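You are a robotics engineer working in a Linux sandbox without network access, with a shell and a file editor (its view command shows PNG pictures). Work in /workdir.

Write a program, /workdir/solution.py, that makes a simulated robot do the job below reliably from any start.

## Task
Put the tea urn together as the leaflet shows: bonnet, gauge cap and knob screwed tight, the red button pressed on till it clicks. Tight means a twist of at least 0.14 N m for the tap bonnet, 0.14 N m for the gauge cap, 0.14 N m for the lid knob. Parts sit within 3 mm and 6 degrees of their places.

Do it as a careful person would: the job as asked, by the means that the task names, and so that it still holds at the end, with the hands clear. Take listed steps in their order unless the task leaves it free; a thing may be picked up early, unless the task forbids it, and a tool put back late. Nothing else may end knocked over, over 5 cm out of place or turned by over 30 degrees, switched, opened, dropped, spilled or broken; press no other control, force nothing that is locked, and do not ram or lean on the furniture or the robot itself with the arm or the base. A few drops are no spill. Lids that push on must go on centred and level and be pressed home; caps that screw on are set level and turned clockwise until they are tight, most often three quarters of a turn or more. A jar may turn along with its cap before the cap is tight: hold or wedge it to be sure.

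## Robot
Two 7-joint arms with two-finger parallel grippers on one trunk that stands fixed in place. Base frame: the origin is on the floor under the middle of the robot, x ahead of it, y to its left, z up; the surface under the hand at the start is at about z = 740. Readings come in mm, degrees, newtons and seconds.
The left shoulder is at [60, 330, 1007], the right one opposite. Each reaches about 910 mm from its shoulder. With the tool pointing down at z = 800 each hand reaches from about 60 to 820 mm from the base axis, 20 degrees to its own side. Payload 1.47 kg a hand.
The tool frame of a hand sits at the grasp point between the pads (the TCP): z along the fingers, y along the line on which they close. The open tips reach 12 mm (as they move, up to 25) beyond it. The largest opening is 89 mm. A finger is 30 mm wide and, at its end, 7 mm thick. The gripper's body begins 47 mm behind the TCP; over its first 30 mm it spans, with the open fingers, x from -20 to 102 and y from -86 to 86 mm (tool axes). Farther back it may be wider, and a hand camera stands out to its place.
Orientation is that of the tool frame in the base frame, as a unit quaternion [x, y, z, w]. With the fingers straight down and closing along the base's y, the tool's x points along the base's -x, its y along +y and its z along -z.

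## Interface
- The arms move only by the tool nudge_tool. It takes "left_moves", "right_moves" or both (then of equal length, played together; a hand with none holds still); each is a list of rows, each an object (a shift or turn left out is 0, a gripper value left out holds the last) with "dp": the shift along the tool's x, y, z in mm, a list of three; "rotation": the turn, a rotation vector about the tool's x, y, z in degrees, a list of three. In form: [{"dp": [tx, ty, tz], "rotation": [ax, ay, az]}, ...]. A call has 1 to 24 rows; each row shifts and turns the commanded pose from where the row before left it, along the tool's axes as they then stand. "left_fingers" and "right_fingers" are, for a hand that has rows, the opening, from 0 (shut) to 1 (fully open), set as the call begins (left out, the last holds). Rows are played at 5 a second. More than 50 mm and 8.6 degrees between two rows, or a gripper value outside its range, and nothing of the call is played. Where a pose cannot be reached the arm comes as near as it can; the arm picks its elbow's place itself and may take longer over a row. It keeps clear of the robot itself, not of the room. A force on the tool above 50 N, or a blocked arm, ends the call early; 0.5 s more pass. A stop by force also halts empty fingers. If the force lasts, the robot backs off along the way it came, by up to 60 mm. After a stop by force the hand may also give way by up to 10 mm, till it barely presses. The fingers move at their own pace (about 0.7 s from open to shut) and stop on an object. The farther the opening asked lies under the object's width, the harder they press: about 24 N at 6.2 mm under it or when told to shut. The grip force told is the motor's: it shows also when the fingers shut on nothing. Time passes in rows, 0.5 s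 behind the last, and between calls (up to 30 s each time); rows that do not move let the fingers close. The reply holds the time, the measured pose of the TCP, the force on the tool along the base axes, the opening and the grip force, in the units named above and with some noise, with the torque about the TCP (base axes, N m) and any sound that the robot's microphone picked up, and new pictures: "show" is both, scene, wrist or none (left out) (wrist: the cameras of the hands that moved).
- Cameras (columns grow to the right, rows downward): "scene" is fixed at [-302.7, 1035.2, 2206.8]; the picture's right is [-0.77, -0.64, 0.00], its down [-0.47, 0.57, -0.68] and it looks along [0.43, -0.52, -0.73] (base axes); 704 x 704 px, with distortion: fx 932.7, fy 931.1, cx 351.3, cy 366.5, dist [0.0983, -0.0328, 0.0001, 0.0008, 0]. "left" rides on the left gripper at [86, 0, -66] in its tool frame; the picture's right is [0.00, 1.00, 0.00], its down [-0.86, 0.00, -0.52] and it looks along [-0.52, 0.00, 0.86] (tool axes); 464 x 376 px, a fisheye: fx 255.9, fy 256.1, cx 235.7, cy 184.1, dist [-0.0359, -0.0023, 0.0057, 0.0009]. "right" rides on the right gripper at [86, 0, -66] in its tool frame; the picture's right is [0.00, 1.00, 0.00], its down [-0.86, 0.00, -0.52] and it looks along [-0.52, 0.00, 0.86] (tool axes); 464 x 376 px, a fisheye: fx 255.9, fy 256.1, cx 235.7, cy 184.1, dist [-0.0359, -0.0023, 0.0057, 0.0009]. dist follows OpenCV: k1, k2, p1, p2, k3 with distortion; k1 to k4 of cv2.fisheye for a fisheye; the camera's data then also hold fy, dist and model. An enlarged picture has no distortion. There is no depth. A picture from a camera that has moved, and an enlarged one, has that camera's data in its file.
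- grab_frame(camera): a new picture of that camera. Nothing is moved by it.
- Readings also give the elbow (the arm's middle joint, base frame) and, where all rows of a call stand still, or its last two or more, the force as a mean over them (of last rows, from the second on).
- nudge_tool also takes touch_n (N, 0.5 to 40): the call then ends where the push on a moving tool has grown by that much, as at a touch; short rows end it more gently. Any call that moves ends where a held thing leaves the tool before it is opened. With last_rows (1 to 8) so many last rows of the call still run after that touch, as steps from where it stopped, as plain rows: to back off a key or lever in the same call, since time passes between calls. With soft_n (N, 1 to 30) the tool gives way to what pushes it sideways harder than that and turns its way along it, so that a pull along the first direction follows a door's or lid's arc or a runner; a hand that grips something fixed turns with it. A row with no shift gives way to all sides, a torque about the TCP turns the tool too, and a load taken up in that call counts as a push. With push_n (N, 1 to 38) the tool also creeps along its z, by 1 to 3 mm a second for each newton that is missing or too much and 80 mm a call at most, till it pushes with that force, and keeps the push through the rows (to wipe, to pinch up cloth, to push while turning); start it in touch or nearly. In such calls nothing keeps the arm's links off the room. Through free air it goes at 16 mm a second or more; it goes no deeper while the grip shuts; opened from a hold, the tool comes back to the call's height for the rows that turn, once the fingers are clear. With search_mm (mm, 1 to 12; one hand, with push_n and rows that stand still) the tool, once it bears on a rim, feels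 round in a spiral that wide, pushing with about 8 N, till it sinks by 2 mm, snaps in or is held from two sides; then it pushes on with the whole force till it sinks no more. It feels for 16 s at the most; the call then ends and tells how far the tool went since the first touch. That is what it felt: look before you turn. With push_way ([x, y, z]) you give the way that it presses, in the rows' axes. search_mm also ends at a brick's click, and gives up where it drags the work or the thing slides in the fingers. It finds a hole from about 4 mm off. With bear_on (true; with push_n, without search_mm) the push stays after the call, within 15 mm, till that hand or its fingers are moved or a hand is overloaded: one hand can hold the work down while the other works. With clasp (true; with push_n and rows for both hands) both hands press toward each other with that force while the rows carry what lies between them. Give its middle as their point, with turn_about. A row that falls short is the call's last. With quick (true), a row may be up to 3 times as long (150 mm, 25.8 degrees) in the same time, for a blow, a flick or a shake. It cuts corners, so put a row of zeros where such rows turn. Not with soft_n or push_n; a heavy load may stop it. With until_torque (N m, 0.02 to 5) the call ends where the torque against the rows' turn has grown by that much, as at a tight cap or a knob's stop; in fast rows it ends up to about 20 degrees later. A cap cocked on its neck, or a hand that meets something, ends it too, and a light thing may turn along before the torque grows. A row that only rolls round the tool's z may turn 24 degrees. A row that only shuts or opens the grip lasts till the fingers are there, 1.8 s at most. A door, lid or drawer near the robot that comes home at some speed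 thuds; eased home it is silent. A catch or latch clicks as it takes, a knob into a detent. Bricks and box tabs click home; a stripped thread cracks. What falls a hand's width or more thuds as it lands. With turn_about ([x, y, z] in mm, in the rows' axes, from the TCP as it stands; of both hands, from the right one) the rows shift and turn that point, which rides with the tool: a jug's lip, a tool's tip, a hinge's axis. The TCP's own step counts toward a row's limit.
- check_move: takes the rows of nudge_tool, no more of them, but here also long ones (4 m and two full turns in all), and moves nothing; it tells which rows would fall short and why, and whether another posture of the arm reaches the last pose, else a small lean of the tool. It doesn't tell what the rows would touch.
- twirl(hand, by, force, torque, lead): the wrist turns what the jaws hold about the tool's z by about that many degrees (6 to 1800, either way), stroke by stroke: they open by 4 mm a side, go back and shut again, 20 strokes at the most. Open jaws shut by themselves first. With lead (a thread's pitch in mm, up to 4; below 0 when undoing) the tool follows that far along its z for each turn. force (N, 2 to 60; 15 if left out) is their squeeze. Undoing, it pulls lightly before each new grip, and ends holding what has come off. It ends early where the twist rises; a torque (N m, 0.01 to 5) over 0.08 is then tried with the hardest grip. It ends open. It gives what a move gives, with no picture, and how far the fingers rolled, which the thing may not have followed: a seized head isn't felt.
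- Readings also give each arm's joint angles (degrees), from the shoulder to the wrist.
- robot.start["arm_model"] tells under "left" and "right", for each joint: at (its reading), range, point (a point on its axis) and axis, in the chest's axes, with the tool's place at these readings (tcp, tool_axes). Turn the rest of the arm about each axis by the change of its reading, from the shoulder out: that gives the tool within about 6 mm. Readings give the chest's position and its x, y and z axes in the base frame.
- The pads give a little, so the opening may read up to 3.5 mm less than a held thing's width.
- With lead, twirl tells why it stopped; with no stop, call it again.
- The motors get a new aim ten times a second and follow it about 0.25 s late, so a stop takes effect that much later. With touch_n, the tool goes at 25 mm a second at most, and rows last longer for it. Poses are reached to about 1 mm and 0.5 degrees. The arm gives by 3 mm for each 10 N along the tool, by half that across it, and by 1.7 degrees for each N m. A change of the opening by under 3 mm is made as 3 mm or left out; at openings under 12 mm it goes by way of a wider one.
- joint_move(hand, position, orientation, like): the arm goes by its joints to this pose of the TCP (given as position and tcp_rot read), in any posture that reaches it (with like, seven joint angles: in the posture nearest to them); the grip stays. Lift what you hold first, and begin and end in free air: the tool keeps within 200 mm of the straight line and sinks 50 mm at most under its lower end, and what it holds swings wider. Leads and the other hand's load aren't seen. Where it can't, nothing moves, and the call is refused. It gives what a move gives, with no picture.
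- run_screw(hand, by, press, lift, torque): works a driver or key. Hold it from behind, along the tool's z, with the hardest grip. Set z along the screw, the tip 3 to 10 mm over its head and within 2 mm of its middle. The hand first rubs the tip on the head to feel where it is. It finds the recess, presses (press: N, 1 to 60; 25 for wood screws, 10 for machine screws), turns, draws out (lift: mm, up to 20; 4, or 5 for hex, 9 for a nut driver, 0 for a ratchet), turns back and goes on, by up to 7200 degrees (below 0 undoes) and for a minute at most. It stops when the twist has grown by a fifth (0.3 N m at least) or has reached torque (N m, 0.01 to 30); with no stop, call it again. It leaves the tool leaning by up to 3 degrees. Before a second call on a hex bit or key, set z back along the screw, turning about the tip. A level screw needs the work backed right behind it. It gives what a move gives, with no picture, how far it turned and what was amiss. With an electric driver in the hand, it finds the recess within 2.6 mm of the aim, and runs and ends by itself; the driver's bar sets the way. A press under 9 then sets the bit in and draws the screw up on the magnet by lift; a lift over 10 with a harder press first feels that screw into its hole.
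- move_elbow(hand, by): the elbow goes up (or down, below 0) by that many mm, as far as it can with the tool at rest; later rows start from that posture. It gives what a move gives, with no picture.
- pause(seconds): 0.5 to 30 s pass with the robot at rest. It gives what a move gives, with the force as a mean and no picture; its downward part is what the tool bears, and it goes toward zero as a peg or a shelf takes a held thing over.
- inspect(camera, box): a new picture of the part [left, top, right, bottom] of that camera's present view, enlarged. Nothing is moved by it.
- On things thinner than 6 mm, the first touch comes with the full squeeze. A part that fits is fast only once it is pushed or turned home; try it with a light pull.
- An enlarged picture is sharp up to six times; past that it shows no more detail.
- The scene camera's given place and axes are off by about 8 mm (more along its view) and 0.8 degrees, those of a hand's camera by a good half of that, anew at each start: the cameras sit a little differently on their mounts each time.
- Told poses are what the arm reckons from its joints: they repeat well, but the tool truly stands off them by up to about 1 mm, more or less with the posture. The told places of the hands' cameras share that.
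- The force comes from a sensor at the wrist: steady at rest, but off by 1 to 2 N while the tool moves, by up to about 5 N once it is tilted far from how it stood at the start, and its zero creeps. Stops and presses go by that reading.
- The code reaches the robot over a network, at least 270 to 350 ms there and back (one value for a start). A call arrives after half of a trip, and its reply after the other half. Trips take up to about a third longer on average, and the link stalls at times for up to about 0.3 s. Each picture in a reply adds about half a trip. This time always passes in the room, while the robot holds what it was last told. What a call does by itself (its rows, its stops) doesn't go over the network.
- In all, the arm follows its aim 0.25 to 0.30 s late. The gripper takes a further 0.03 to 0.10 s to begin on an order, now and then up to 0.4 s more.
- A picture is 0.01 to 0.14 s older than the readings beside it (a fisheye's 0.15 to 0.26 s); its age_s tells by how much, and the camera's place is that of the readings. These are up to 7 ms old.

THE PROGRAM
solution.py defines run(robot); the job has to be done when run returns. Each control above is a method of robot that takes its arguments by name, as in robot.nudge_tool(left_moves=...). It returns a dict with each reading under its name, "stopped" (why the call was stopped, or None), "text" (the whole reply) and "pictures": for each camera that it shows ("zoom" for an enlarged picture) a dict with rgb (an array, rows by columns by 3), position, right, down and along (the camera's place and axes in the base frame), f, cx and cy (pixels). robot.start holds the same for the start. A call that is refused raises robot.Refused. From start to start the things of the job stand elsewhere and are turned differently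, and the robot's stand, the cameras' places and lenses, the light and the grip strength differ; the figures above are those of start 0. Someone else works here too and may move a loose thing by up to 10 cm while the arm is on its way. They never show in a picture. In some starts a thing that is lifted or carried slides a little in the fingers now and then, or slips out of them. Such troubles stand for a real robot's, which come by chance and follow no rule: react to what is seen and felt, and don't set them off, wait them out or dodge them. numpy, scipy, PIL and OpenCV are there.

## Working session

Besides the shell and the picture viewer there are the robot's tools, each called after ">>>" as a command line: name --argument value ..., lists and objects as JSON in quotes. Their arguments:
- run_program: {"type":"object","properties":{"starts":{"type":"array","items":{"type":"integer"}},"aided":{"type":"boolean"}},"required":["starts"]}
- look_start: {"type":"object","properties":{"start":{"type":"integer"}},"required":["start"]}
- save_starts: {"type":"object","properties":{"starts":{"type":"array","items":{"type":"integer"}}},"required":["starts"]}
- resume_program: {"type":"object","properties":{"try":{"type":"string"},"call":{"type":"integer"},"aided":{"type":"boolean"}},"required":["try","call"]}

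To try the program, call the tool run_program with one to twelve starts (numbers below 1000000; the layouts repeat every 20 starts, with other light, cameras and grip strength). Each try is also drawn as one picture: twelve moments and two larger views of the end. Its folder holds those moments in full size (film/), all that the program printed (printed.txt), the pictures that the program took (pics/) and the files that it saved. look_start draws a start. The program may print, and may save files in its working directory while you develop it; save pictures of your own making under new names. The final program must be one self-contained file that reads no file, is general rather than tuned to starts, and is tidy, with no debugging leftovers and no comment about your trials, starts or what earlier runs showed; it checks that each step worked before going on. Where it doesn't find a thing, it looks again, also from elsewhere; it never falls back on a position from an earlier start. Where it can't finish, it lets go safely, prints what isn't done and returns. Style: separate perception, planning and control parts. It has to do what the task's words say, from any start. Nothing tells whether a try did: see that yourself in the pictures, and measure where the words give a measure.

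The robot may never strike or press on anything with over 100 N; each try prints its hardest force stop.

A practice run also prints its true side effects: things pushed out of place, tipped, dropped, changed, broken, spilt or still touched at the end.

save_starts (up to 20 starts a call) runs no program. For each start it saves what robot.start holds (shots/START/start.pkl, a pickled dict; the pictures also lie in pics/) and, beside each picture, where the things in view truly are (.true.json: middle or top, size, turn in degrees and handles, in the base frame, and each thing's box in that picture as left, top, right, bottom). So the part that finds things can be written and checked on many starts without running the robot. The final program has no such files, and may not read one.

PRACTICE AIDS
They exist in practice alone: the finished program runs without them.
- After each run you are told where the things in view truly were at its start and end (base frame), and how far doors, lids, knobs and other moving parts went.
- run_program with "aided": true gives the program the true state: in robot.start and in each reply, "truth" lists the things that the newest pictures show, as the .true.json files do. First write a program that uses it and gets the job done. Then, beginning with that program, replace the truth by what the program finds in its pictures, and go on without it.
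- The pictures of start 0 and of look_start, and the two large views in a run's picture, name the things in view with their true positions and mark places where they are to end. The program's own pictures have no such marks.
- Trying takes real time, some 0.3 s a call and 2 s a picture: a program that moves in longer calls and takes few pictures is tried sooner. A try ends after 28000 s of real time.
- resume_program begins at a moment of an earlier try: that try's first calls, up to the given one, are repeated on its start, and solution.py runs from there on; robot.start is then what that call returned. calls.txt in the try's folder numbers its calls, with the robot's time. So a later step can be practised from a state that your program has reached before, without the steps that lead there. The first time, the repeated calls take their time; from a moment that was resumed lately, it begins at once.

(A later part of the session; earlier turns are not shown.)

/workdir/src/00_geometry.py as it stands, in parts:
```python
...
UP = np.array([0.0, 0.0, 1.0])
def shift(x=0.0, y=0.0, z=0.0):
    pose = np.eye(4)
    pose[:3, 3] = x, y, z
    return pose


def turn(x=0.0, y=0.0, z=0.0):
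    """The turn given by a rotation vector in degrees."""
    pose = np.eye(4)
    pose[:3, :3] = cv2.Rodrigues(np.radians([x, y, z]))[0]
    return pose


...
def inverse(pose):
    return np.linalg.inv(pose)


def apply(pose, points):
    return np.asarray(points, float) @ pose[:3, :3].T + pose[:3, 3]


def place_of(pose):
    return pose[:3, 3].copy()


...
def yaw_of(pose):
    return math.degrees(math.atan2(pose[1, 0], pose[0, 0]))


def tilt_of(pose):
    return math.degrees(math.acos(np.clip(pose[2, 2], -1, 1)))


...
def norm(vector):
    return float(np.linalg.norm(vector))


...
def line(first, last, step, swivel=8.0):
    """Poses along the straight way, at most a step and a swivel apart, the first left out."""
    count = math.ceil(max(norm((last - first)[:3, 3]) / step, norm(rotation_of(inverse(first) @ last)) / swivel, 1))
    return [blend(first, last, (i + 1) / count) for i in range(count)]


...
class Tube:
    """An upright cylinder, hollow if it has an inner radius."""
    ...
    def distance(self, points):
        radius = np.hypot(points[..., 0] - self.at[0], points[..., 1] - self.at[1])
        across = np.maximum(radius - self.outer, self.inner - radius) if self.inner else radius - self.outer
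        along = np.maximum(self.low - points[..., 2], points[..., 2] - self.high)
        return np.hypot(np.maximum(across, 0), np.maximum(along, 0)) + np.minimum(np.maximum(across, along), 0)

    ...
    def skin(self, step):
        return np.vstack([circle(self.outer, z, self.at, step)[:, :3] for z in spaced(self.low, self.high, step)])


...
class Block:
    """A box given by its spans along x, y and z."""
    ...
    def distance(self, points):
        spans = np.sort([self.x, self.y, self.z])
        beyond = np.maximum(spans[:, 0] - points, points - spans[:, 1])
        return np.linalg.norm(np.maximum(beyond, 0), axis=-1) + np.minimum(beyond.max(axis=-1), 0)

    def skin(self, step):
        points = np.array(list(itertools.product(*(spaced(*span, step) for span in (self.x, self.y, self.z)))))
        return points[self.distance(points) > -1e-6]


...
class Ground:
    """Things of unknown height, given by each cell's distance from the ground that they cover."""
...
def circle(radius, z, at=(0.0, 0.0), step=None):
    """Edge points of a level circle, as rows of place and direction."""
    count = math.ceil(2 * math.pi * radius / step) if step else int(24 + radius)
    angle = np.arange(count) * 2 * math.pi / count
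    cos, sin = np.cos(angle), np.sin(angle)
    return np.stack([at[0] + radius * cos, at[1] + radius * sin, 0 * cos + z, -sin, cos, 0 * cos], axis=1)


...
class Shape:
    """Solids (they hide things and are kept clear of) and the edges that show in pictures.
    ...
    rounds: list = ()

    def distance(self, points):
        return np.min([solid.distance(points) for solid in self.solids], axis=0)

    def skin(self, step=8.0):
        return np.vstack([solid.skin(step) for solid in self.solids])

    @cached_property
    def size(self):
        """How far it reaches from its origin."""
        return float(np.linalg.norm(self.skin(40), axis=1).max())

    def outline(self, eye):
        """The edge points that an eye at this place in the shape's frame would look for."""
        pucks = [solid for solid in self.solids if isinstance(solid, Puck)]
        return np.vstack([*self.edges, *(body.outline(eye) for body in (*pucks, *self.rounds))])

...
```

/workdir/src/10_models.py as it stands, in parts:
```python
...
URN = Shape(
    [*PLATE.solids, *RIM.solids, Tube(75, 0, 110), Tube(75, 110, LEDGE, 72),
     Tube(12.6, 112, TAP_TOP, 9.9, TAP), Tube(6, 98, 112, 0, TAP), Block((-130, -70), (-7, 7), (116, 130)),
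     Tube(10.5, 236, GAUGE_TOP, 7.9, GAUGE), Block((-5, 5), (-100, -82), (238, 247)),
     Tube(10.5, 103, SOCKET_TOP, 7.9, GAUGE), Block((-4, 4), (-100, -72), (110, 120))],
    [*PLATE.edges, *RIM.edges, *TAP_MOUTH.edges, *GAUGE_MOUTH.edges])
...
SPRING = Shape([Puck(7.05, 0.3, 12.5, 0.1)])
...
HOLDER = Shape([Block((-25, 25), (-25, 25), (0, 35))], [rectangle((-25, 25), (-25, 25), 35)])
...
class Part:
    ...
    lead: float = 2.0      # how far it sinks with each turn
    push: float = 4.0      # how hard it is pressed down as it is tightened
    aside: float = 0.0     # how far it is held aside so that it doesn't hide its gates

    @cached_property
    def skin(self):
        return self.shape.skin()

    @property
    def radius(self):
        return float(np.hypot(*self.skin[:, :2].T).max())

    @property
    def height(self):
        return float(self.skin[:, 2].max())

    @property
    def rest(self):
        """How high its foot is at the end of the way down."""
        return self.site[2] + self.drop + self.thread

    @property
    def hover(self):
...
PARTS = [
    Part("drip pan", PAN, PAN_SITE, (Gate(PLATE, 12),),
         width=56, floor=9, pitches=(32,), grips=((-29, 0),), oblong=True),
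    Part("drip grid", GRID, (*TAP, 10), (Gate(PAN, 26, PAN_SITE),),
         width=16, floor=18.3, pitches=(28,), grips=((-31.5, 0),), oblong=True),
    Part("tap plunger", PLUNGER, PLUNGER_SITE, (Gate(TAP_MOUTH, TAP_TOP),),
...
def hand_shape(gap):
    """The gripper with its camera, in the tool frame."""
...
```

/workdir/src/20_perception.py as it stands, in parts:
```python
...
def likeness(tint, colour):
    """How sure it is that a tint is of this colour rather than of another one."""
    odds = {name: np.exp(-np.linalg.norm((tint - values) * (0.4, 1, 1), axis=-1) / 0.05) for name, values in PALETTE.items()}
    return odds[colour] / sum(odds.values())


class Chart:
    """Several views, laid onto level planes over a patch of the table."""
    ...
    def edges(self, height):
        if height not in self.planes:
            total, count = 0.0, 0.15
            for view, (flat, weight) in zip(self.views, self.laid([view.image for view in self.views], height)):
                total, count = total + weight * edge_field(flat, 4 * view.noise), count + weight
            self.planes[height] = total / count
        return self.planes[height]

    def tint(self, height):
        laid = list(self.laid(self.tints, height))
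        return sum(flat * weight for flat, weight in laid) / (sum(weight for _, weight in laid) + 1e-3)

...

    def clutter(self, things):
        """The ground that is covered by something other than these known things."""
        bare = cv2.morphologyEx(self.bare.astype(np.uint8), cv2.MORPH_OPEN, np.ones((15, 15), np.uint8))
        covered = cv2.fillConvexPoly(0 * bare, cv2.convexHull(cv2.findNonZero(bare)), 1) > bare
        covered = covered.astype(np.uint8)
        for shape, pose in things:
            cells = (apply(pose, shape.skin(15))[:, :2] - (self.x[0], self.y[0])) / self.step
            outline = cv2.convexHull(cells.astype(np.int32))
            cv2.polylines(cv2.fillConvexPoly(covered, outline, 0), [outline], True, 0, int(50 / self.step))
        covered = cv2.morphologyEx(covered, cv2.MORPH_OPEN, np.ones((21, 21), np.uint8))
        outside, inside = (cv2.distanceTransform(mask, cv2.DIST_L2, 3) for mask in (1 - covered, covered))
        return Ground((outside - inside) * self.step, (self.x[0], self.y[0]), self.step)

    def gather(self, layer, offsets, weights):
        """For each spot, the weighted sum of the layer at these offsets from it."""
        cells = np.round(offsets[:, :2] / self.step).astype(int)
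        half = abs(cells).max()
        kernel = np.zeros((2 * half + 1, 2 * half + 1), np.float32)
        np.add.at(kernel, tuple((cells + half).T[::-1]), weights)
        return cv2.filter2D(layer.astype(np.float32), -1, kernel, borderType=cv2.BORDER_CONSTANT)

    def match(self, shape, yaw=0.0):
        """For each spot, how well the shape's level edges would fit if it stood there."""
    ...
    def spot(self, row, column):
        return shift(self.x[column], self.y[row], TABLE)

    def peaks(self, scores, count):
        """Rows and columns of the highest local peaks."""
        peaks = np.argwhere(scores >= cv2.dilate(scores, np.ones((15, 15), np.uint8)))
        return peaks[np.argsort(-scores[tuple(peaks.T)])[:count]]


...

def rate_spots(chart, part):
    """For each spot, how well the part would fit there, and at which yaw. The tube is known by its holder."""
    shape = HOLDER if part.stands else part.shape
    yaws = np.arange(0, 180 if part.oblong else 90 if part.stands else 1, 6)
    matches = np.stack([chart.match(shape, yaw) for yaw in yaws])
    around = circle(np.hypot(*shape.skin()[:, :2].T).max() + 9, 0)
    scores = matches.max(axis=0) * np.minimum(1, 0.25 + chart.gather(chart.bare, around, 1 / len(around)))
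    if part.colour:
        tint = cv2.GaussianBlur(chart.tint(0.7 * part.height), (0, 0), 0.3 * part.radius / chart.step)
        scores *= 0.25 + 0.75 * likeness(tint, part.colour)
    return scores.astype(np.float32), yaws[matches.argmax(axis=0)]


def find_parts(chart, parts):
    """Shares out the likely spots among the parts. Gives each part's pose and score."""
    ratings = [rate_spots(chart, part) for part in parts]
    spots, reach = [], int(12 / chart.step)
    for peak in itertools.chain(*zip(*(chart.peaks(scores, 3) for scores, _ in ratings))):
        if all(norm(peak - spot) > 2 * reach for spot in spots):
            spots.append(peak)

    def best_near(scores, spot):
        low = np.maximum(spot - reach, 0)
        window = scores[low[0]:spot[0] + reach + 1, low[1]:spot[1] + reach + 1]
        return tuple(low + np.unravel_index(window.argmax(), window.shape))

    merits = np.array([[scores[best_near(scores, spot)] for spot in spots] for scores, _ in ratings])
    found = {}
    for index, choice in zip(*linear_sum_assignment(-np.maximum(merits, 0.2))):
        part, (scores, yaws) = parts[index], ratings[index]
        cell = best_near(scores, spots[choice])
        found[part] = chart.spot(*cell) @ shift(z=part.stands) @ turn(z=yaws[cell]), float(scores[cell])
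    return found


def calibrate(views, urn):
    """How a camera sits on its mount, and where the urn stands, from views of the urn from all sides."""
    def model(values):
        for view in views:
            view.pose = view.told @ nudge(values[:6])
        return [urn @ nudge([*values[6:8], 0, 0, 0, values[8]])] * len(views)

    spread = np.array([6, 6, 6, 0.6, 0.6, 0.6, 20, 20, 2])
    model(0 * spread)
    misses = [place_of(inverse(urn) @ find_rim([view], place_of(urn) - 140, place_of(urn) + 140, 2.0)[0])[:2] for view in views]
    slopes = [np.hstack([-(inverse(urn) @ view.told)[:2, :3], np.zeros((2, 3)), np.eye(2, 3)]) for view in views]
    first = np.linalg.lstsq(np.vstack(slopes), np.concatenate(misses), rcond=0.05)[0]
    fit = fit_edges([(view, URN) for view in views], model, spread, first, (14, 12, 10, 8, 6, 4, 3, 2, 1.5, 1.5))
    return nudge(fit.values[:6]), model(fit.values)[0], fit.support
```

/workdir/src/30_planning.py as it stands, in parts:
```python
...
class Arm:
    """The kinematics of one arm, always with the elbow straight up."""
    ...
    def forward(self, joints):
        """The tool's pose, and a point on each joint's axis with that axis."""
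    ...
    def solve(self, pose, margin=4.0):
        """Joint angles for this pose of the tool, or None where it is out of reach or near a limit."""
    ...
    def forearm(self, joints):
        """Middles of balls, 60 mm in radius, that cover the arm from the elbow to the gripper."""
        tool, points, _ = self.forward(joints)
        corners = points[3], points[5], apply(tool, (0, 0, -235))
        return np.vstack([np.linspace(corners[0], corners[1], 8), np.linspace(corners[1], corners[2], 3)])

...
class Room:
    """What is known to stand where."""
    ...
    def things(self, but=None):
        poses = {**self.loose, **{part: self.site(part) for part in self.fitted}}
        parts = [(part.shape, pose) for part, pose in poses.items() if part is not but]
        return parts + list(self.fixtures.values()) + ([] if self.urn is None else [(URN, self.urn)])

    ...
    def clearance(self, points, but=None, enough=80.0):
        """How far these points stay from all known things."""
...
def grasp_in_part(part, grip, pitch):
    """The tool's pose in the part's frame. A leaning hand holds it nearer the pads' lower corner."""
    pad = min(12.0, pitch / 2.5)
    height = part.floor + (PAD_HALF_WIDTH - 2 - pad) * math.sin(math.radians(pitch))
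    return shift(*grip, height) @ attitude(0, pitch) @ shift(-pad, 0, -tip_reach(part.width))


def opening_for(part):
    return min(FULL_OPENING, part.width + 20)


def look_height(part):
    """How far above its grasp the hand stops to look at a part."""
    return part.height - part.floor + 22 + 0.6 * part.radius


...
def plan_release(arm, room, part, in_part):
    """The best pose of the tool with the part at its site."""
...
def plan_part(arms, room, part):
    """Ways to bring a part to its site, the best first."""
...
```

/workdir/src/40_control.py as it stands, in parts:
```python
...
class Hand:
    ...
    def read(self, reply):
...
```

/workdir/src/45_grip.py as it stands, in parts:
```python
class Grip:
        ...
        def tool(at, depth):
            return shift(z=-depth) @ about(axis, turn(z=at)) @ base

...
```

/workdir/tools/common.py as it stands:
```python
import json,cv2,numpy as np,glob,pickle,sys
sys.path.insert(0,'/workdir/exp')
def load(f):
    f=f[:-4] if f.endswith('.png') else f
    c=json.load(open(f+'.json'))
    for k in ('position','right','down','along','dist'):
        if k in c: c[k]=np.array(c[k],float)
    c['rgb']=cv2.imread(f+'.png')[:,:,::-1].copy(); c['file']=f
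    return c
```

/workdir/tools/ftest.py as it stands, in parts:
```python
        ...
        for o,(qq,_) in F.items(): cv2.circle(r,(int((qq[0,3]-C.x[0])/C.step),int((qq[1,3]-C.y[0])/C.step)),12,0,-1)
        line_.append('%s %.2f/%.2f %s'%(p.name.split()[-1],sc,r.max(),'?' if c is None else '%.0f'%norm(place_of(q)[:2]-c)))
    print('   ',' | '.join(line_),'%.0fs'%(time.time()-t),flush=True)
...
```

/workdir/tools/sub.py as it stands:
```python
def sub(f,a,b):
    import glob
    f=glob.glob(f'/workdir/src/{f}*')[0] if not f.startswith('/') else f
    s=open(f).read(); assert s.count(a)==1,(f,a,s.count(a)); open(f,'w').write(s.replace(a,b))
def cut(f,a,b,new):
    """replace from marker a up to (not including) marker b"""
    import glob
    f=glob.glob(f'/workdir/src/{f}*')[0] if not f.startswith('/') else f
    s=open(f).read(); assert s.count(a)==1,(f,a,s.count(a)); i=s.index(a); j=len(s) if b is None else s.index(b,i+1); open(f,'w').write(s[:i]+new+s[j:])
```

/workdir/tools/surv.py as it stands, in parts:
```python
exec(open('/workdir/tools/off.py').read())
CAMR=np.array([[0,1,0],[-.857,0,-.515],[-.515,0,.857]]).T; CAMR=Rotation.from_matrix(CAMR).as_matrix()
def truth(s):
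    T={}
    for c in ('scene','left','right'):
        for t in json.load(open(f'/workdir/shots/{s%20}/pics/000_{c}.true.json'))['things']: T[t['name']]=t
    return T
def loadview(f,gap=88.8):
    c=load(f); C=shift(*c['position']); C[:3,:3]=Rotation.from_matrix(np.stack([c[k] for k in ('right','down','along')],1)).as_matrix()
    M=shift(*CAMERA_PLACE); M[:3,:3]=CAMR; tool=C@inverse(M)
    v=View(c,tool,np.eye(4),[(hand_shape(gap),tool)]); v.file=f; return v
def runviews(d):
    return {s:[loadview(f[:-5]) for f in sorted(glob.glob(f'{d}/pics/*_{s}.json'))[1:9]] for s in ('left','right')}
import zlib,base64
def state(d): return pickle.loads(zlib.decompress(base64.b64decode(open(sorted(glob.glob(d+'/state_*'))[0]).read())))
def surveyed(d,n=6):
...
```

View /tmp/m.png

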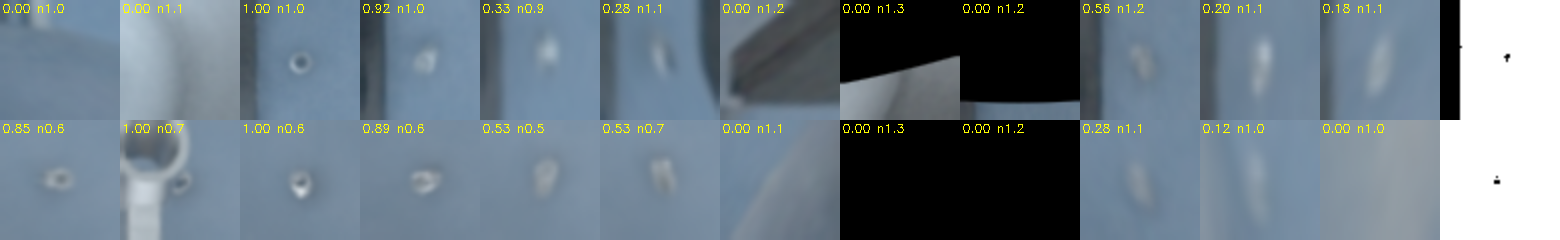

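```bash
cd /workdir; python3 - <<'E'
import sys; sys.path.insert(0,'/workdir/tools')
from sub import *
cut('20','''    def clutter(self, things):''','''    def gather(''','''    def footprints(self, things, margin):
        """Where these things stand, with a margin round each."""
        mask = np.zeros(self.bare.shape, np.uint8)
        for shape, pose in things:
            cells = (apply(pose, shape.skin(15))[:, :2] - (self.x[0], self.y[0])) / self.step
            outline = cv2.convexHull(cells.astype(np.int32))
            cv2.polylines(cv2.fillConvexPoly(mask, outline, 1), [outline], True, 1, int(2 * margin / self.step))
        return mask > 0

    def clutter(self, things):
        """The ground that is covered by something other than these known things."""
        bare = cv2.morphologyEx(self.bare.astype(np.uint8), cv2.MORPH_OPEN, np.ones((15, 15), np.uint8))
        table = cv2.fillConvexPoly(0 * bare, cv2.convexHull(cv2.findNonZero(bare)), 1)
        covered = ((table > bare) & ~self.footprints(things, 25)).astype(np.uint8)
        covered = cv2.morphologyEx(covered, cv2.MORPH_OPEN, np.ones((21, 21), np.uint8))
        outside, inside = (cv2.distanceTransform(mask, cv2.DIST_L2, 3) for mask in (1 - covered, covered))
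        return Ground((outside - inside) * self.step, (self.x[0], self.y[0]), self.step)

''')
cut('20','def rate_spots(','def calibrate(','''def rate_spots(chart, part):
    """For each spot, how well the part would fit there, and at which yaw."""
    yaws = np.arange(0, 180 if part.oblong else 90 if part.stands else 1, 6)
    matches = np.stack([chart.match(part.sign, yaw) for yaw in yaws])
    around = circle(np.hypot(*part.sign.skin()[:, :2].T).max() + 9, 0)
    scores = matches.max(axis=0) * np.minimum(1, 0.25 + chart.gather(chart.bare, around, 1 / len(around)))
    if part.colour:
        tint = cv2.GaussianBlur(chart.tint(0.7 * part.height), (0, 0), 0.3 * part.radius / chart.step)
        scores *= 0.25 + 0.75 * likeness(tint, part.colour)
    return scores.astype(np.float32), yaws[matches.argmax(axis=0)]


def share_out(chart, ratings):
    """Gives each part one of the likely spots, each spot once. Tells the pose of its sign and its score."""
    spots, reach = [], int(12 / chart.step)
    for peak in itertools.chain(*zip(*(chart.peaks(scores, 8) for scores, _ in ratings.values()))):
        if all(norm(peak - spot) > 2 * reach for spot in spots):
            spots.append(peak)

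    def best_near(scores, spot):
        low = np.maximum(spot - reach, 0)
        window = scores[low[0]:spot[0] + reach + 1, low[1]:spot[1] + reach + 1]
        return tuple(low + np.unravel_index(window.argmax(), window.shape))

    merits = np.array([[scores[best_near(scores, spot)] for spot in spots] for scores, _ in ratings.values()])
    for index, choice in zip(*linear_sum_assignment(-merits ** 2)):
        part, (scores, yaws) = list(ratings.items())[index]
        cell = best_near(scores, spots[choice])
        yield part, chart.spot(*cell) @ turn(z=yaws[cell]), scores[cell]


def find_parts(chart, parts, known, misses):
    """The poses of those parts that show, the large ones being looked for first.

    Known things cover their ground. Misses are pairs of a part and a place where it turned out not to be.
    """
    found, known = {}, list(known)
    for large, least in (True, 0.35), (False, 0.2):
        ratings = {part: rate_spots(chart, part) for part in parts if (part.sign.size > 40) == large}
        for part, (scores, _) in ratings.items():
            scores[chart.footprints(known, 8)] = 0
            scores[chart.footprints([(SPRING, pose) for missed, pose in misses if missed is part], 8)] *= 0.6
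        for part, pose, score in share_out(chart, ratings) if ratings else ():
            log('spot', part.name, '%.2f' % score, place_of(pose)[:2])
            if score > least:
                found[part] = pose @ shift(z=part.stands)
                known.append((part.sign, pose))
    return found


''')
sub('10','''    @property
    def radius(self):''','''    @property
    def sign(self):
        """The shape that it is found by on the table."""
        return HOLDER if self.stands else self.shape

    @property
    def radius(self):''')
E
cat > tools/ftest2.py <<'E'
exec(open('/workdir/tools/surv.py').read())
L={}
def log(k,n,s,p): L[n]=float(s)
for d in sys.argv[1:]:
    s=int(d.split('start')[-1]); T=truth(s); st,V=surveyed(d,4 if '016' in d else 6); t=time.time()
    C=Chart(V,(100,-760),(940,720),1.5); F=find_parts(C,PARTS,[(URN,st['urn'])],[]); o=[]; t=time.time()-t
    taken=C.footprints([(URN,st['urn'])]+[(p.sign,q) for p,q in F.items()],8)
    for p in PARTS:
        if p not in F: o.append(p.name+' MISSING'); continue
        r,_=rate_spots(C,p); r[taken]=0; e=norm(place_of(F[p])[:2]-T[p.name]['centre'][:2]) if p.name in T else -1
        o.append('%s%s/%s%s'%(p.name.split()[-1][:4],('%.2f'%L[p.name])[1:],('%.2f'%r.max())[1:],'' if 0<=e<4 else '(%.0f)'%e))
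    print(s,' '.join(o),'%.0fs'%t,flush=True)
E
python3 tools/ftest2.py runs/016_start2 runs/017_start{4,5,6,7} > /tmp/o1 2>&1 & python3 tools/ftest2.py runs/017_start{8,9,10,11} > /tmp/o2 2>&1; wait; cat /tmp/o1 /tmp/o2; python3 - <<'E'
exec(open('/workdir/tools/off.py').read())
print([(p.name,round(p.sign.size)) for p in PARTS])
E
```

```text
2 pan.78/.34(5) grid.69/.24 plun.72/.27 spri.34/.31(605) bonn.72/.16 butt.77/.18 tube.84/.33 cap.54/.09 stem.65/.23 bask.85/.53 disc.80/.26 spre.77/.23 ring.86/.22 lid.65/.18 knob.59/.20 13s
4 pan.50/.30 grid.46/.24 plun.42/.24 spri.38/.24 bonn.64/.12 butt.73/.20 tube.81/.30 cap.68/.11 stem.55/.29 bask.70/.51 disc.67/.24 spre.56/.23 ring.89/.23 lid.63/.17 knob.68/.15 18s
5 pan.80/.29 grid.52/.21 plun.62/.21 spri.50/.25 bonn.68/.13 butt.69/.19 tube.83/.24 cap.55/.09 stem.66/.22 bask.82/.50 disc.75/.21 spre.65/.22 ring.86/.22 lid.62/.18 knob.58/.14 17s
6 pan.64/.27 grid.54/.19 plun.62/.19 spri.31/.26 bonn.63/.10 butt.67/.18 tube.81/.23 cap.55/.10 stem.62/.26 bask.75/.30 disc.75/.13 spre.67/.14 ring.85/.20 lid.58/.16 knob.59/.14 18s
7 pan.71/.27 grid.52/.21 plun.56/.23 spri.47/.28 bonn.71/.13 butt.71/.19 tube.83/.24 cap.62/.11 stem.64/.30 bask.76/.31 disc.73/.15 spre.61/.14 ring.87/.20 lid.62/.18 knob.66/.15 16s
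8 pan.78/.32 grid.57/.26 plun.63/.21 spri.58/.24 bonn.70/.12 butt.73/.19 tube.79/.27 cap.68/.13 stem.61/.24 bask.80/.59 disc.74/.28 spre.66/.31 ring.91/.34 lid.65/.25 knob.70/.17 18s
9 pan.69/.32 grid.51/.23 plun.60/.23 spri.39/.31 bonn.66/.12 butt.66/.22 tube.84/.26 cap.68/.13 stem.66/.30 bask.77/.50 disc.73/.26 spre.64/.25 ring.90/.24 lid.61/.19 knob.68/.16 18s
10 pan.67/.30 grid.52/.23 plun.66/.20 spri.43/.24 bonn.67/.12 butt.68/.20 tube.82/.27 cap.63/.11 stem.58/.22 bask.76/.57 disc.69/.25 spre.62/.28 ring.89/.28 lid.64/.21 knob.58/.14 17s
11 pan.69/.25 grid.57/.17 plun.45/.17 spri.46/.24 bonn.57/.12 butt.64/.15 tube.80/.22 cap.52/.07 stem.65/.22 bask.79/.27 disc.76/.13 spre.68/.14 ring.80/.18 lid.56/.16 knob.51/.14 18s
[('drip pan', 51), ('drip grid', 44), ('tap plunger', 46), ('tap spring', 14), ('tap bonnet', 23), ('red tap button', 18), ('gauge tube', 50), ('gauge cap', 32), ('pump stem', 122), ('leaf basket', 71), ('white filter disc', 49), ('water spreader', 57), ('sealing ring', 80), ('urn lid', 80), ('lid knob', 28)]
```

```bash
cd /workdir; cat > /tmp/a.py <<'E'
exec(open('/workdir/tools/surv.py').read())
rows=[]
for d in sys.argv[1:]:
    s=int(d.split('start')[-1]); T=truth(s); st,V=surveyed(d,4 if '016' in d else 6)
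    C=Chart(V,(100,-760),(940,720),1.5); o=[]
    kn=[(URN,st['urn'])]+[(p.sign,st['loose'][p.name]) for p in PARTS if p is not TAP_SPRING]
    c=np.array(T['tap spring']['centre'][:2]); X,Y=np.meshgrid(C.x,C.y); at=np.hypot(X-c[0],Y-c[1])<6
    taken=C.footprints(kn,8)|(np.hypot(X-c[0],Y-c[1])<15)
    r,_=rate_spots(C,TAP_SPRING); ring=np.vstack([circle(16,0),circle(21,0)])
    busy=np.linalg.norm(C.edges(12.0),axis=2); q=C.gather(busy,ring,1/len(ring))
    laid=list(C.laid(C.tints,6)); off=sum((np.linalg.norm(f[...,1:],axis=2)>.07)*w[...,0] for f,w in laid)/(sum(w[...,0] for f,w in laid)+.15)
    q2=C.gather(off,ring,1/len(ring)); cen=cv2.GaussianBlur(off.astype(np.float32),(0,0),2.5)
    for n,x in (('r',r),('busy',r-q),('busy.5',r*np.clip(1.15-2*q,0,1)),('off',r*(1-q2)),('off2',r*(1-q2)**2),('cen',cen*(1-q2)**2),('all',np.sqrt(np.maximum(r,0)*cen)*(1-q2)**2)):
        f=np.where(taken,0,x); k=np.unravel_index(f.argmax(),f.shape); o.append('%s %.2f/%.2f'%(n,x[at].max(),f.max()))
    print(s,' | '.join(o),C.spot(*k)[:2,3],flush=True)
E
python3 /tmp/a.py runs/016_start2 runs/017_start{4,5,6,7} > /tmp/o1 2>&1 & python3 /tmp/a.py runs/017_start{8,9,10,11} > /tmp/o2 2>&1; wait; cat /tmp/o1 /tmp/o2
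```

```text
2 r 0.26/0.29 | busy 0.08/0.14 | busy.5 0.21/0.22 | off 0.20/0.21 | off2 0.15/0.19 | cen 0.59/0.52 | all 0.29/0.21 [ 655. -274.]
4 r 0.38/0.24 | busy 0.22/0.10 | busy.5 0.32/0.18 | off 0.38/0.17 | off2 0.37/0.17 | cen 0.90/0.51 | all 0.58/0.17 [ 532.  -389.5]
5 r 0.50/0.25 | busy 0.33/0.08 | busy.5 0.41/0.15 | off 0.50/0.14 | off2 0.49/0.12 | cen 0.86/0.46 | all 0.65/0.13 [448.  279.5]
6 r 0.31/0.26 | busy 0.21/0.19 | busy.5 0.29/0.26 | off 0.29/0.24 | off2 0.27/0.23 | cen 0.80/0.62 | all 0.46/0.24 [ 688.  -488.5]
7 r 0.47/0.28 | busy 0.21/0.13 | busy.5 0.30/0.17 | off 0.31/0.16 | off2 0.21/0.15 | cen 0.46/0.50 | all 0.31/0.17 [ 710.5 -347.5]
8 r 0.58/0.24 | busy 0.37/0.09 | busy.5 0.42/0.18 | off 0.58/0.16 | off2 0.57/0.14 | cen 0.90/0.49 | all 0.71/0.17 [ 490. -757.]
9 r 0.39/0.31 | busy 0.20/0.09 | busy.5 0.30/0.17 | off 0.38/0.17 | off2 0.36/0.16 | cen 0.86/0.49 | all 0.56/0.18 [349.  450.5]
10 r 0.43/0.24 | busy 0.32/0.12 | busy.5 0.40/0.16 | off 0.40/0.16 | off2 0.38/0.15 | cen 0.81/0.44 | all 0.55/0.16 [ 569.5 -256. ]
11 r 0.46/0.24 | busy 0.38/0.11 | busy.5 0.45/0.19 | off 0.44/0.18 | off2 0.43/0.14 | cen 0.87/0.64 | all 0.61/0.19 [ 938.5 -664. ]
```

```bash
cd /workdir; python3 - <<'E'
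import sys; sys.path.insert(0,'/workdir/tools')
from sub import *
cut('20','''    def tint(self, height):
        laid''','''    @cached_property
    def bare''','''    def mean(self, layers, height):
        laid = list(self.laid(layers, height))
        return sum(flat.reshape(*weight.shape[:2], -1) * weight for flat, weight in laid) / (sum(weight for _, weight in laid) + 0.02)

''')
sub('20','''        tint = cv2.GaussianBlur(chart.tint(0.7 * part.height), (0, 0), 0.3 * part.radius / chart.step)
        scores *= 0.25 + 0.75 * likeness(tint, part.colour)
''','''        tint = cv2.GaussianBlur(chart.mean(chart.tints, 0.7 * part.height), (0, 0), 0.3 * part.radius / chart.step)
        scores *= 0.25 + 0.75 * likeness(tint, part.colour)
    elif part.sign.size < 20:   # too small for its edges alone: it also has to be a speck on the bare table
        specks = [(np.linalg.norm(tint[..., 1:], axis=2) > 0.07).astype(np.float32) for tint in chart.tints]
        speck = cv2.GaussianBlur(chart.mean(specks, part.height / 2), (0, 0), 0.4 * part.radius / chart.step)
        scores = np.sqrt(np.maximum(scores, 0) * speck) * (1 - chart.gather(speck, 1.15 * around, 1 / len(around))) ** 2
''')
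E
python3 tools/ftest2.py runs/016_start2 runs/017_start{4,5,6,7} > /tmp/o1 2>&1 & python3 tools/ftest2.py runs/017_start{8,9,10,11} > /tmp/o2 2>&1; wait; cat /tmp/o1 /tmp/o2 | cut -c1-130
cat > tools/plantest.py <<'E'
exec(open('/workdir/tools/surv.py').read())
def build(s,jit=None):
    st=pickle.load(open(f'/workdir/shots/{s}/start.pkl','rb')); T=truth(s)
    arms={k:Arm(st,k) for k in ('left','right')}; room=Room(shift(*(np.array(T['tea urn']['centre'][:2])+[50,18]),740))
    for k,a in arms.items(): room.fixtures[k]=(Shape([Tube(75,0,340)]),shift(*a.shoulder[:2],740))
    X,Y=np.meshgrid(np.arange(100,1000,5.),np.arange(-800,800,5.)); P=np.dstack([X,Y,0*X+745])-place_of(room.urn)*(1,1,0)
    room.clutter=Ground(np.minimum(Block((195,400),(58,525),(0,1e4)).distance(P),Block((-150,250),(-1000,-560),(0,1e4)).distance(P)),(100,-800),5.)
    for p in PARTS:
        if p.name in T: t=T[p.name]; room.loose[p]=shift(*t['centre'][:2],740+p.stands)@turn(z=t['yaw']+90)
    room.fixtures['holder']=HOLDER,room.loose[GAUGE_TUBE]@shift(z=-5)
    return arms,room
if __name__=='__main__':
  for s in map(int,sys.argv[1:]):
    arms,room=build(s); out=[];t0=time.time()
    for p in PARTS:
        if p not in room.loose: out.append(p.name.split()[-1][:4]+':?'); room.fitted.append(p); continue
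        pl=plan_part(arms,room,p)
        out.append(p.name.split()[-1][:4]+':'+('NONE%s'%place_of(room.loose[p])[:2] if not pl else '%s%.0f/%.0f'%(pl[0].side[0],180-tilt_of(pl[0].grasp),pl[0].cost)))
        del room.loose[p]; room.fitted.append(p)
    print(s,room.urn[:2,3],' '.join(out),'%.0fs'%(time.time()-t0),flush=True)
E
python3 tools/plantest.py 0 1 2 3 4 5 6 7 8 9 > /tmp/o1 2>&1 & python3 tools/plantest.py 10 11 12 13 14 15 16 17 18 19 > /tmp/o2 2>&1; wait; cat /tmp/o1 /tmp/o2
```

```text
2 pan.78/.34(5) grid.69/.24 plun.72/.23 spri.29/.22(7) bonn.72/.16 butt.77/.18 tube.84/.33 cap.54/.09 stem.65/.23 bask.85/.53 disc
4 pan.50/.30 grid.46/.24 plun.42/.24 spri.58/.17 bonn.64/.12 butt.73/.20 tube.81/.30 cap.68/.11 stem.55/.29 bask.70/.51 disc.67/.2
5 pan.80/.29 grid.52/.21 plun.62/.21 spri.65/.14 bonn.68/.13 butt.69/.19 tube.83/.24 cap.55/.09 stem.66/.22 bask.82/.50 disc.75/.2
6 pan.64/.27 grid.54/.19 plun.62/.19 spri.46/.24 bonn.63/.10 butt.67/.18 tube.81/.23 cap.55/.10 stem.62/.26 bask.75/.30 disc.75/.1
7 pan.71/.27 grid.52/.21 plun.56/.23 spri.29/.17 bonn.71/.13 butt.71/.19 tube.83/.24 cap.62/.11 stem.64/.30 bask.76/.31 disc.73/.1
8 pan.78/.32 grid.57/.26 plun.63/.21 spri.71/.17 bonn.70/.12 butt.73/.19 tube.79/.27 cap.68/.13 stem.61/.24 bask.80/.59 disc.74/.2
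9 pan.69/.32 grid.51/.23 plun.60/.23 spri.55/.19 bonn.66/.12 butt.66/.22 tube.84/.26 cap.68/.13 stem.66/.30 bask.77/.50 disc.73/.2
10 pan.67/.30 grid.52/.23 plun.66/.20 spri.55/.17 bonn.67/.12 butt.68/.20 tube.82/.27 cap.63/.11 stem.58/.22 bask.76/.57 disc.69/.
11 pan.69/.25 grid.57/.17 plun.45/.17 spri.62/.21 bonn.57/.12 butt.64/.15 tube.80/.22 cap.52/.07 stem.65/.22 bask.79/.27 disc.76/.
0 [560.  50.] pan:l32/34 grid:l28/24 plun:l10/11 spri:r10/12 bonn:r10/12 butt:l18/36 tube:r12/13 cap:r12/11 stem:l0/4 bask:l0/8 disc:l0/9 spre:l0/4 ring:r0/4 lid:r0/8 knob:r0/7 6s
1 [610. -50.] pan:l32/30 grid:l28/23 plun:l10/11 spri:r10/11 bonn:r10/13 butt:r10/11 tube:r24/30 cap:r0/9 stem:l24/19 bask:l0/12 disc:NONE[579. 292.] spre:l12/11 ring:r0/4 lid:r0/5 knob:r0/4 6s
2 [560.  50.] pan:l32/31 grid:l28/22 plun:l10/11 spri:r10/13 bonn:r10/12 butt:r10/10 tube:r12/11 cap:r12/16 stem:l0/6 bask:l0/8 disc:l0/7 spre:l0/4 ring:r0/4 lid:r0/8 knob:r12/11 6s
3 [ 560. -100.] pan:l32/23 grid:l28/26 plun:l10/14 spri:r10/13 bonn:r10/12 butt:r10/13 tube:r0/4 cap:r0/4 stem:r0/4 bask:l0/9 disc:NONE[415. 253.] spre:l12/11 ring:r0/4 lid:r0/4 knob:r12/20 5s
4 [460.   0.] pan:l32/40 grid:l28/26 plun:l10/12 spri:r10/14 bonn:r18/30 butt:r10/11 tube:r0/4 cap:r0/4 stem:l0/13 bask:l0/8 disc:l0/7 spre:l0/5 ring:r0/5 lid:r0/4 knob:r0/4 5s
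5 [460.  50.] pan:l32/29 grid:l28/23 plun:l10/18 spri:r10/11 bonn:r10/14 butt:l10/29 tube:r0/4 cap:r0/5 stem:l0/4 bask:l0/8 disc:NONE[295. 397.] spre:l0/5 ring:r0/7 lid:r0/5 knob:r0/8 6s
6 [510. -50.] pan:l32/27 grid:l28/20 plun:l10/10 spri:NONE[629. -70.] bonn:r10/13 butt:r10/11 tube:r0/10 cap:r12/9 stem:l0/10 bask:l0/8 disc:l0/9 spre:l0/4 ring:r0/4 lid:r0/4 knob:r0/4 6s
7 [460. -50.] pan:l32/24 grid:l28/23 plun:l10/11 spri:r18/15 bonn:l10/14 butt:r10/12 tube:r0/4 cap:r12/9 stem:l0/5 bask:r0/7 disc:l0/7 spre:l0/4 ring:r0/5 lid:r12/9 knob:r0/4 6s
8 [460. 100.] pan:l32/52 grid:l28/25 plun:l18/15 spri:l10/12 bonn:r10/13 butt:r10/13 tube:r0/4 cap:r0/5 stem:l0/6 bask:l0/7 disc:l0/12 spre:l0/4 ring:r0/7 lid:r0/4 knob:r0/4 6s
9 [460.   0.] pan:l32/64 grid:NONE[256. 266.] plun:l10/12 spri:r10/11 bonn:l10/14 butt:r10/14 tube:r0/4 cap:r12/11 stem:l0/4 bask:l0/8 disc:l0/7 spre:l0/4 ring:r0/5 lid:r0/5 knob:r0/4 6s
10 [460. 100.] pan:l32/33 grid:l28/24 plun:l10/11 spri:r18/21 bonn:l10/17 butt:r10/10 tube:r0/4 cap:r0/4 stem:l12/15 bask:l0/8 disc:NONE[265. 358.] spre:l0/4 ring:r0/5 lid:r0/4 knob:r0/4 5s
11 [510. -50.] pan:NONE[650. 348.] grid:l28/25 plun:r10/12 spri:r10/14 bonn:r10/13 butt:r10/10 tube:r0/4 cap:r0/4 stem:l0/9 bask:l0/8 disc:NONE[323. 306.] spre:l0/4 ring:r0/4 lid:r0/4 knob:r0/4 5s
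12 [460. -50.] pan:l32/26 grid:l28/32 plun:l18/13 spri:r18/15 bonn:r18/16 butt:r10/11 tube:r0/4 cap:r0/4 stem:l0/6 bask:l0/8 disc:l0/8 spre:l0/4 ring:r0/4 lid:r0/4 knob:r0/4 6s
13 [560. -50.] pan:l32/28 grid:NONE[371. 119.] plun:l10/14 spri:r10/12 bonn:NONE[749. -19.] butt:r10/10 tube:r12/13 cap:r12/9 stem:l12/12 bask:l0/8 disc:l0/11 spre:l0/6 ring:r0/4 lid:r0/4 knob:r0/4 5s
14 [560.   0.] pan:l32/26 grid:l28/21 plun:l10/11 spri:l10/29 bonn:l10/18 butt:r10/12 tube:r0/6 cap:r12/17 stem:l12/11 bask:l0/8 disc:l0/7 spre:l0/4 ring:r0/4 lid:r0/4 knob:NONE[744.  25.] 7s
15 [560.  50.] pan:l32/27 grid:l28/25 plun:l18/18 spri:r18/33 bonn:r10/12 butt:r10/12 tube:r12/11 cap:r24/19 stem:l0/5 bask:l0/7 disc:l0/7 spre:NONE[719.  99.] ring:r0/4 lid:r0/8 knob:r0/10 7s
16 [460.   0.] pan:l32/32 grid:l28/22 plun:l10/11 spri:r10/13 bonn:r18/15 butt:r18/16 tube:r0/4 cap:r0/4 stem:l0/4 bask:l0/7 disc:l0/8 spre:l12/9 ring:r0/5 lid:r0/4 knob:r0/4 6s
17 [460.   0.] pan:l32/32 grid:l28/21 plun:r18/14 spri:r18/33 bonn:l18/14 butt:r10/12 tube:r0/4 cap:r0/8 stem:l0/5 bask:l0/8 disc:l0/9 spre:l0/4 ring:r0/5 lid:r0/4 knob:r0/4 6s
18 [460. 100.] pan:l32/41 grid:NONE[270. 249.] plun:l10/14 spri:r10/11 bonn:r10/13 butt:r10/11 tube:r0/4 cap:r12/14 stem:l0/4 bask:l0/8 disc:NONE[282. 441.] spre:l0/5 ring:r0/5 lid:r0/4 knob:r0/6 7s
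19 [460.   0.] pan:l32/31 grid:l28/20 plun:r10/14 spri:? bonn:l10/18 butt:r10/10 tube:r0/4 cap:r0/4 stem:l0/4 bask:l0/8 disc:NONE[315. 341.] spre:l0/6 ring:r0/7 lid:r0/4 knob:r24/20 7s
```

```bash
cd /workdir; cat > /tmp/a.py <<'E'
__name__='x'; exec(open('/workdir/tools/plantest.py').read())
def why(arm,room,tool,skin,rises,but):
    po=[arm.solve(shift(z=r)@tool) for r in (rises[0],rises[-1])]
    if po[0] is None: return 'ik0'
    if po[1] is None: return 'ik1'
    pts=apply(tool,skin); return '%.0f/%.0f'%(min(room.clearance(pts+r*UP,but,30.) for r in rises),room.clearance(arm.forearm(po[0]),but,90.)-60)
for s,n in ((1,'disc'),(3,'disc'),(5,'disc'),(11,'disc'),(6,'spring'),(9,'grid'),(11,'pan'),(13,'grid'),(13,'bonnet'),(14,'knob'),(15,'spreader'),(18,'grid')):
    arms,room=build(s); p=[q for q in PARTS if q.name.endswith(n)][0]
    for q in PARTS[:PARTS.index(p)]: room.loose.pop(q,None); room.fitted.append(q)
    print(s,n,room.urn[:2,3],room.loose[p][:2,3],'%.0f'%yaw_of(room.loose[p]))
    for side,arm in arms.items():
        if -arm.sign*room.loose[p][1,3]>230: continue
        for pitch in p.pitches:
            ip=grasp_in_part(p,p.grips[0],pitch); skin=hand_shape(opening_for(p)).skin(12)
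            print('  ',side,pitch,' '.join(why(arm,room,room.loose[p]@turn(z=y-(0 if p.oblong else yaw_of(room.loose[p])))@ip,skin,(0,25,look_height(p),look_height(p)+60),p) for y in range(0,360,180 if p.oblong else 30)),'REL',plan_release(arm,room,p,ip)[0])
E
python3 /tmp/a.py
```

```text
1 disc [610. -50.] [579. 292.] -105
   left 0 ik0 30/30 30/30 30/30 30/30 30/30 30/30 30/30 30/30 30/30 30/30 30/30 REL None
3 disc [ 560. -100.] [415. 253.] 176
   left 0 30/30 30/30 30/30 30/30 30/30 30/30 30/30 30/30 30/30 30/30 30/30 30/30 REL None
5 disc [460.  50.] [295. 397.] 125
   left 0 30/-21 30/-21 30/-21 30/-21 30/-21 30/-21 30/-21 30/-21 30/-21 30/-21 30/-21 30/-21 REL 4.734332794980639
11 disc [510. -50.] [323. 306.] -94
   left 0 ik0 30/-3 30/-3 30/-3 30/-3 30/-3 30/-3 30/-3 30/-3 30/-3 30/-3 30/-3 REL 4.653718563738125
6 spring [510. -50.] [629. -70.] -155
   left 10 -31/-48 -14/-45 -24/-40 ik1 ik0 ik0 ik0 -1/-26 -14/-35 -24/-42 -17/-46 ik0 REL 5.480734589681546
   left 18 -47/-33 -21/-54 -27/-45 ik0 ik0 ik0 ik0 ik0 -9/-24 -24/-48 -22/-53 ik0 REL 4.893827104651961
   right 10 -31/-48 ik0 -24/-45 -21/-38 -2/-27 -1/-20 -1/-18 -1/-21 -14/-26 -24/-38 -17/-40 -31/-48 REL 5.621714479020039
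   right 18 -47/-52 ik1 -27/-54 -18/-31 0/-9 8/-0 10/-6 8/-11 -9/-21 -24/-38 -22/-49 -44/-36 REL 5.063658007657109
9 grid [460.   0.] [256. 266.] -110
   left 28 30/2 28/-5 REL 8.950570965319947
11 pan [510. -50.] [650. 348.] 146
   left 32 ik0 1/30 REL 9.639974489344157
13 grid [560. -50.] [371. 119.] 102
   left 28 -3/18 -1/30 REL 8.903133883768593
   right 28 -3/18 -1/30 REL 9.73650669944051
13 bonnet [560. -50.] [749. -19.] 24
   left 10 ik0 ik0 ik0 ik0 ik0 ik0 ik0 ik0 ik0 ik0 ik0 ik0 REL 6.598243445110036
   left 18 -19/-52 ik0 ik0 ik0 ik0 ik0 ik0 ik0 ik0 ik0 30/-1 ik0 REL 5.170119442828501
   right 10 ik1 ik0 ik1 ik0 ik0 ik0 ik0 ik0 ik0 ik0 ik0 ik0 REL 6.714658606119012
   right 18 -19/-59 ik0 18/-51 ik0 ik0 ik0 ik0 ik0 ik0 ik0 ik0 6/-45 REL 5.354852267108912
14 knob [560.   0.] [744.  25.] 5
   left 0 ik0 ik0 ik0 ik0 ik0 ik0 ik0 ik0 ik0 ik0 ik0 ik0 REL 2.1102873388279844
   left 12 -14/-49 ik1 ik0 ik0 ik0 ik0 ik0 ik0 ik0 ik0 27/-20 ik0 REL 3.908511866985189
   left 24 -31/-61 -10/-57 ik0 ik0 ik0 ik0 ik0 ik0 ik0 30/19 25/-15 -2/-42 REL 4.824395353141543
   right 0 ik0 ik0 ik0 ik0 ik0 ik0 ik0 ik0 ik0 ik0 ik0 ik0 REL 2.1097095347308743
   right 12 ik0 ik0 ik0 ik0 ik0 ik0 ik0 ik0 ik0 ik0 ik0 ik0 REL 3.8922027803717993
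   right 24 -31/-59 ik0 12/-50 ik0 ik0 ik0 ik0 ik0 ik0 ik0 ik0 ik1 REL 4.823343586303753
15 spreader [560.  50.] [719.  99.] 92
   left 0 -13/-20 -13/-20 17/-20 14/-20 13/-20 21/-20 24/-20 25/-20 22/-20 14/-20 13/-20 21/-20 REL 2.153974270336975
   left 12 -24/-49 -28/-45 -2/-37 ik1 ik0 ik0 ik0 ik0 ik1 21/-0 10/-20 -2/-38 REL 3.3102478279775127
   right 0 ik0 ik0 ik0 ik0 ik0 ik0 ik0 ik0 ik0 ik0 ik0 ik0 REL 3.434496430457481
   right 12 ik0 ik0 ik0 ik0 ik0 ik0 ik0 ik0 ik0 ik0 ik0 ik0 REL 4.322770167137724
18 grid [460. 100.] [270. 249.] 152
   left 28 -8/-40 ik0 REL 11.870730794991752
```

```bash
cd /workdir; cat > /tmp/a.py <<'E'
exec(open('/workdir/tools/surv.py').read())
ims=[]
for s in (0,3,5,12,8,16):
    st=pickle.load(open(f'/workdir/shots/{s}/start.pkl','rb')); c=st['pictures']['scene']; k=3
    im=cv2.resize(c['rgb'][:,:,::-1],None,fx=k,fy=k,interpolation=cv2.INTER_CUBIC)
    def pr(p):
        X=np.array([(p-c['position'])@np.array(c[q]) for q in ('right','down','along')]); u=X[:2]/X[2]; r=u@u
        return (u*(1+c['dist'][0]*r+c['dist'][1]*r*r)*c['f']+[c['cx'],c['cy']]+.5)*k,c['f']/X[2]*k
    best=None
    for side in ('left','right'):
        a=Arm(st,side); tool,P,A=a.forward(np.array(st[side+'_joint angles']))
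        if s==0: print(side,'in tool',apply(inverse(tool),P[3:]),A[3:]@tool[:3,:3])
        d=np.linalg.norm(P[5]-c['position'])
        ln=lambda p,q,col:cv2.line(im,tuple(pr(p)[0].astype(int)),tuple(pr(q)[0].astype(int)),col,1)
        ln(P[5],P[5]-A[4]*342*np.sign(A[4]@(P[5]-P[3])),(0,0,255)); ln(P[5],P[5]+80*A[5],(0,255,0)); ln(P[5],P[5]-80*A[5],(255,0,0)); ln(place_of(tool),apply(tool,(0,0,-340)),(0,255,255)); ln(P[3],P[3]+80*A[3],(0,255,0))
        for p in (P[5],P[3],apply(tool,(0,0,-235)),apply(tool,(0,0,-300))):
            u,f=pr(p); cv2.circle(im,tuple(u.astype(int)),int(50*f),(255,0,255),1)
        if best is None or d<best[0]: best=d,pr(P[5]*.7+P[3]*.3)[0]
    u=np.clip(best[1].astype(int)-330,0,704*k-660); ims.append(cv2.resize(im[u[1]:u[1]+660,u[0]:u[0]+660],(520,520),interpolation=cv2.INTER_AREA))
cv2.imwrite('/tmp/m.png',np.vstack([np.hstack(ims[:3]),np.hstack(ims[3:])]))
E
python3 /tmp/a.py
```

```text
left in tool [[ 328.28  269.56 -208.85]
 [  54.6    52.89 -246.77]
 [  54.6    52.89 -246.77]
 [  -0.06   -0.04 -149.8 ]] [[-0.59  0.67  0.45]
 [ 0.72  0.69 -0.09]
 [-0.7   0.72 -0.  ]
 [-0.   -0.   -1.  ]]
right in tool [[ 329.92 -268.77 -213.4 ]
 [  57.79  -49.36 -246.75]
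 [  57.79  -49.36 -246.75]
 [   0.03   -0.02 -149.8 ]] [[ 0.63  0.76 -0.13]
 [-0.75  0.64  0.13]
 [ 0.65  0.76  0.  ]
 [-0.   -0.    1.  ]]
```

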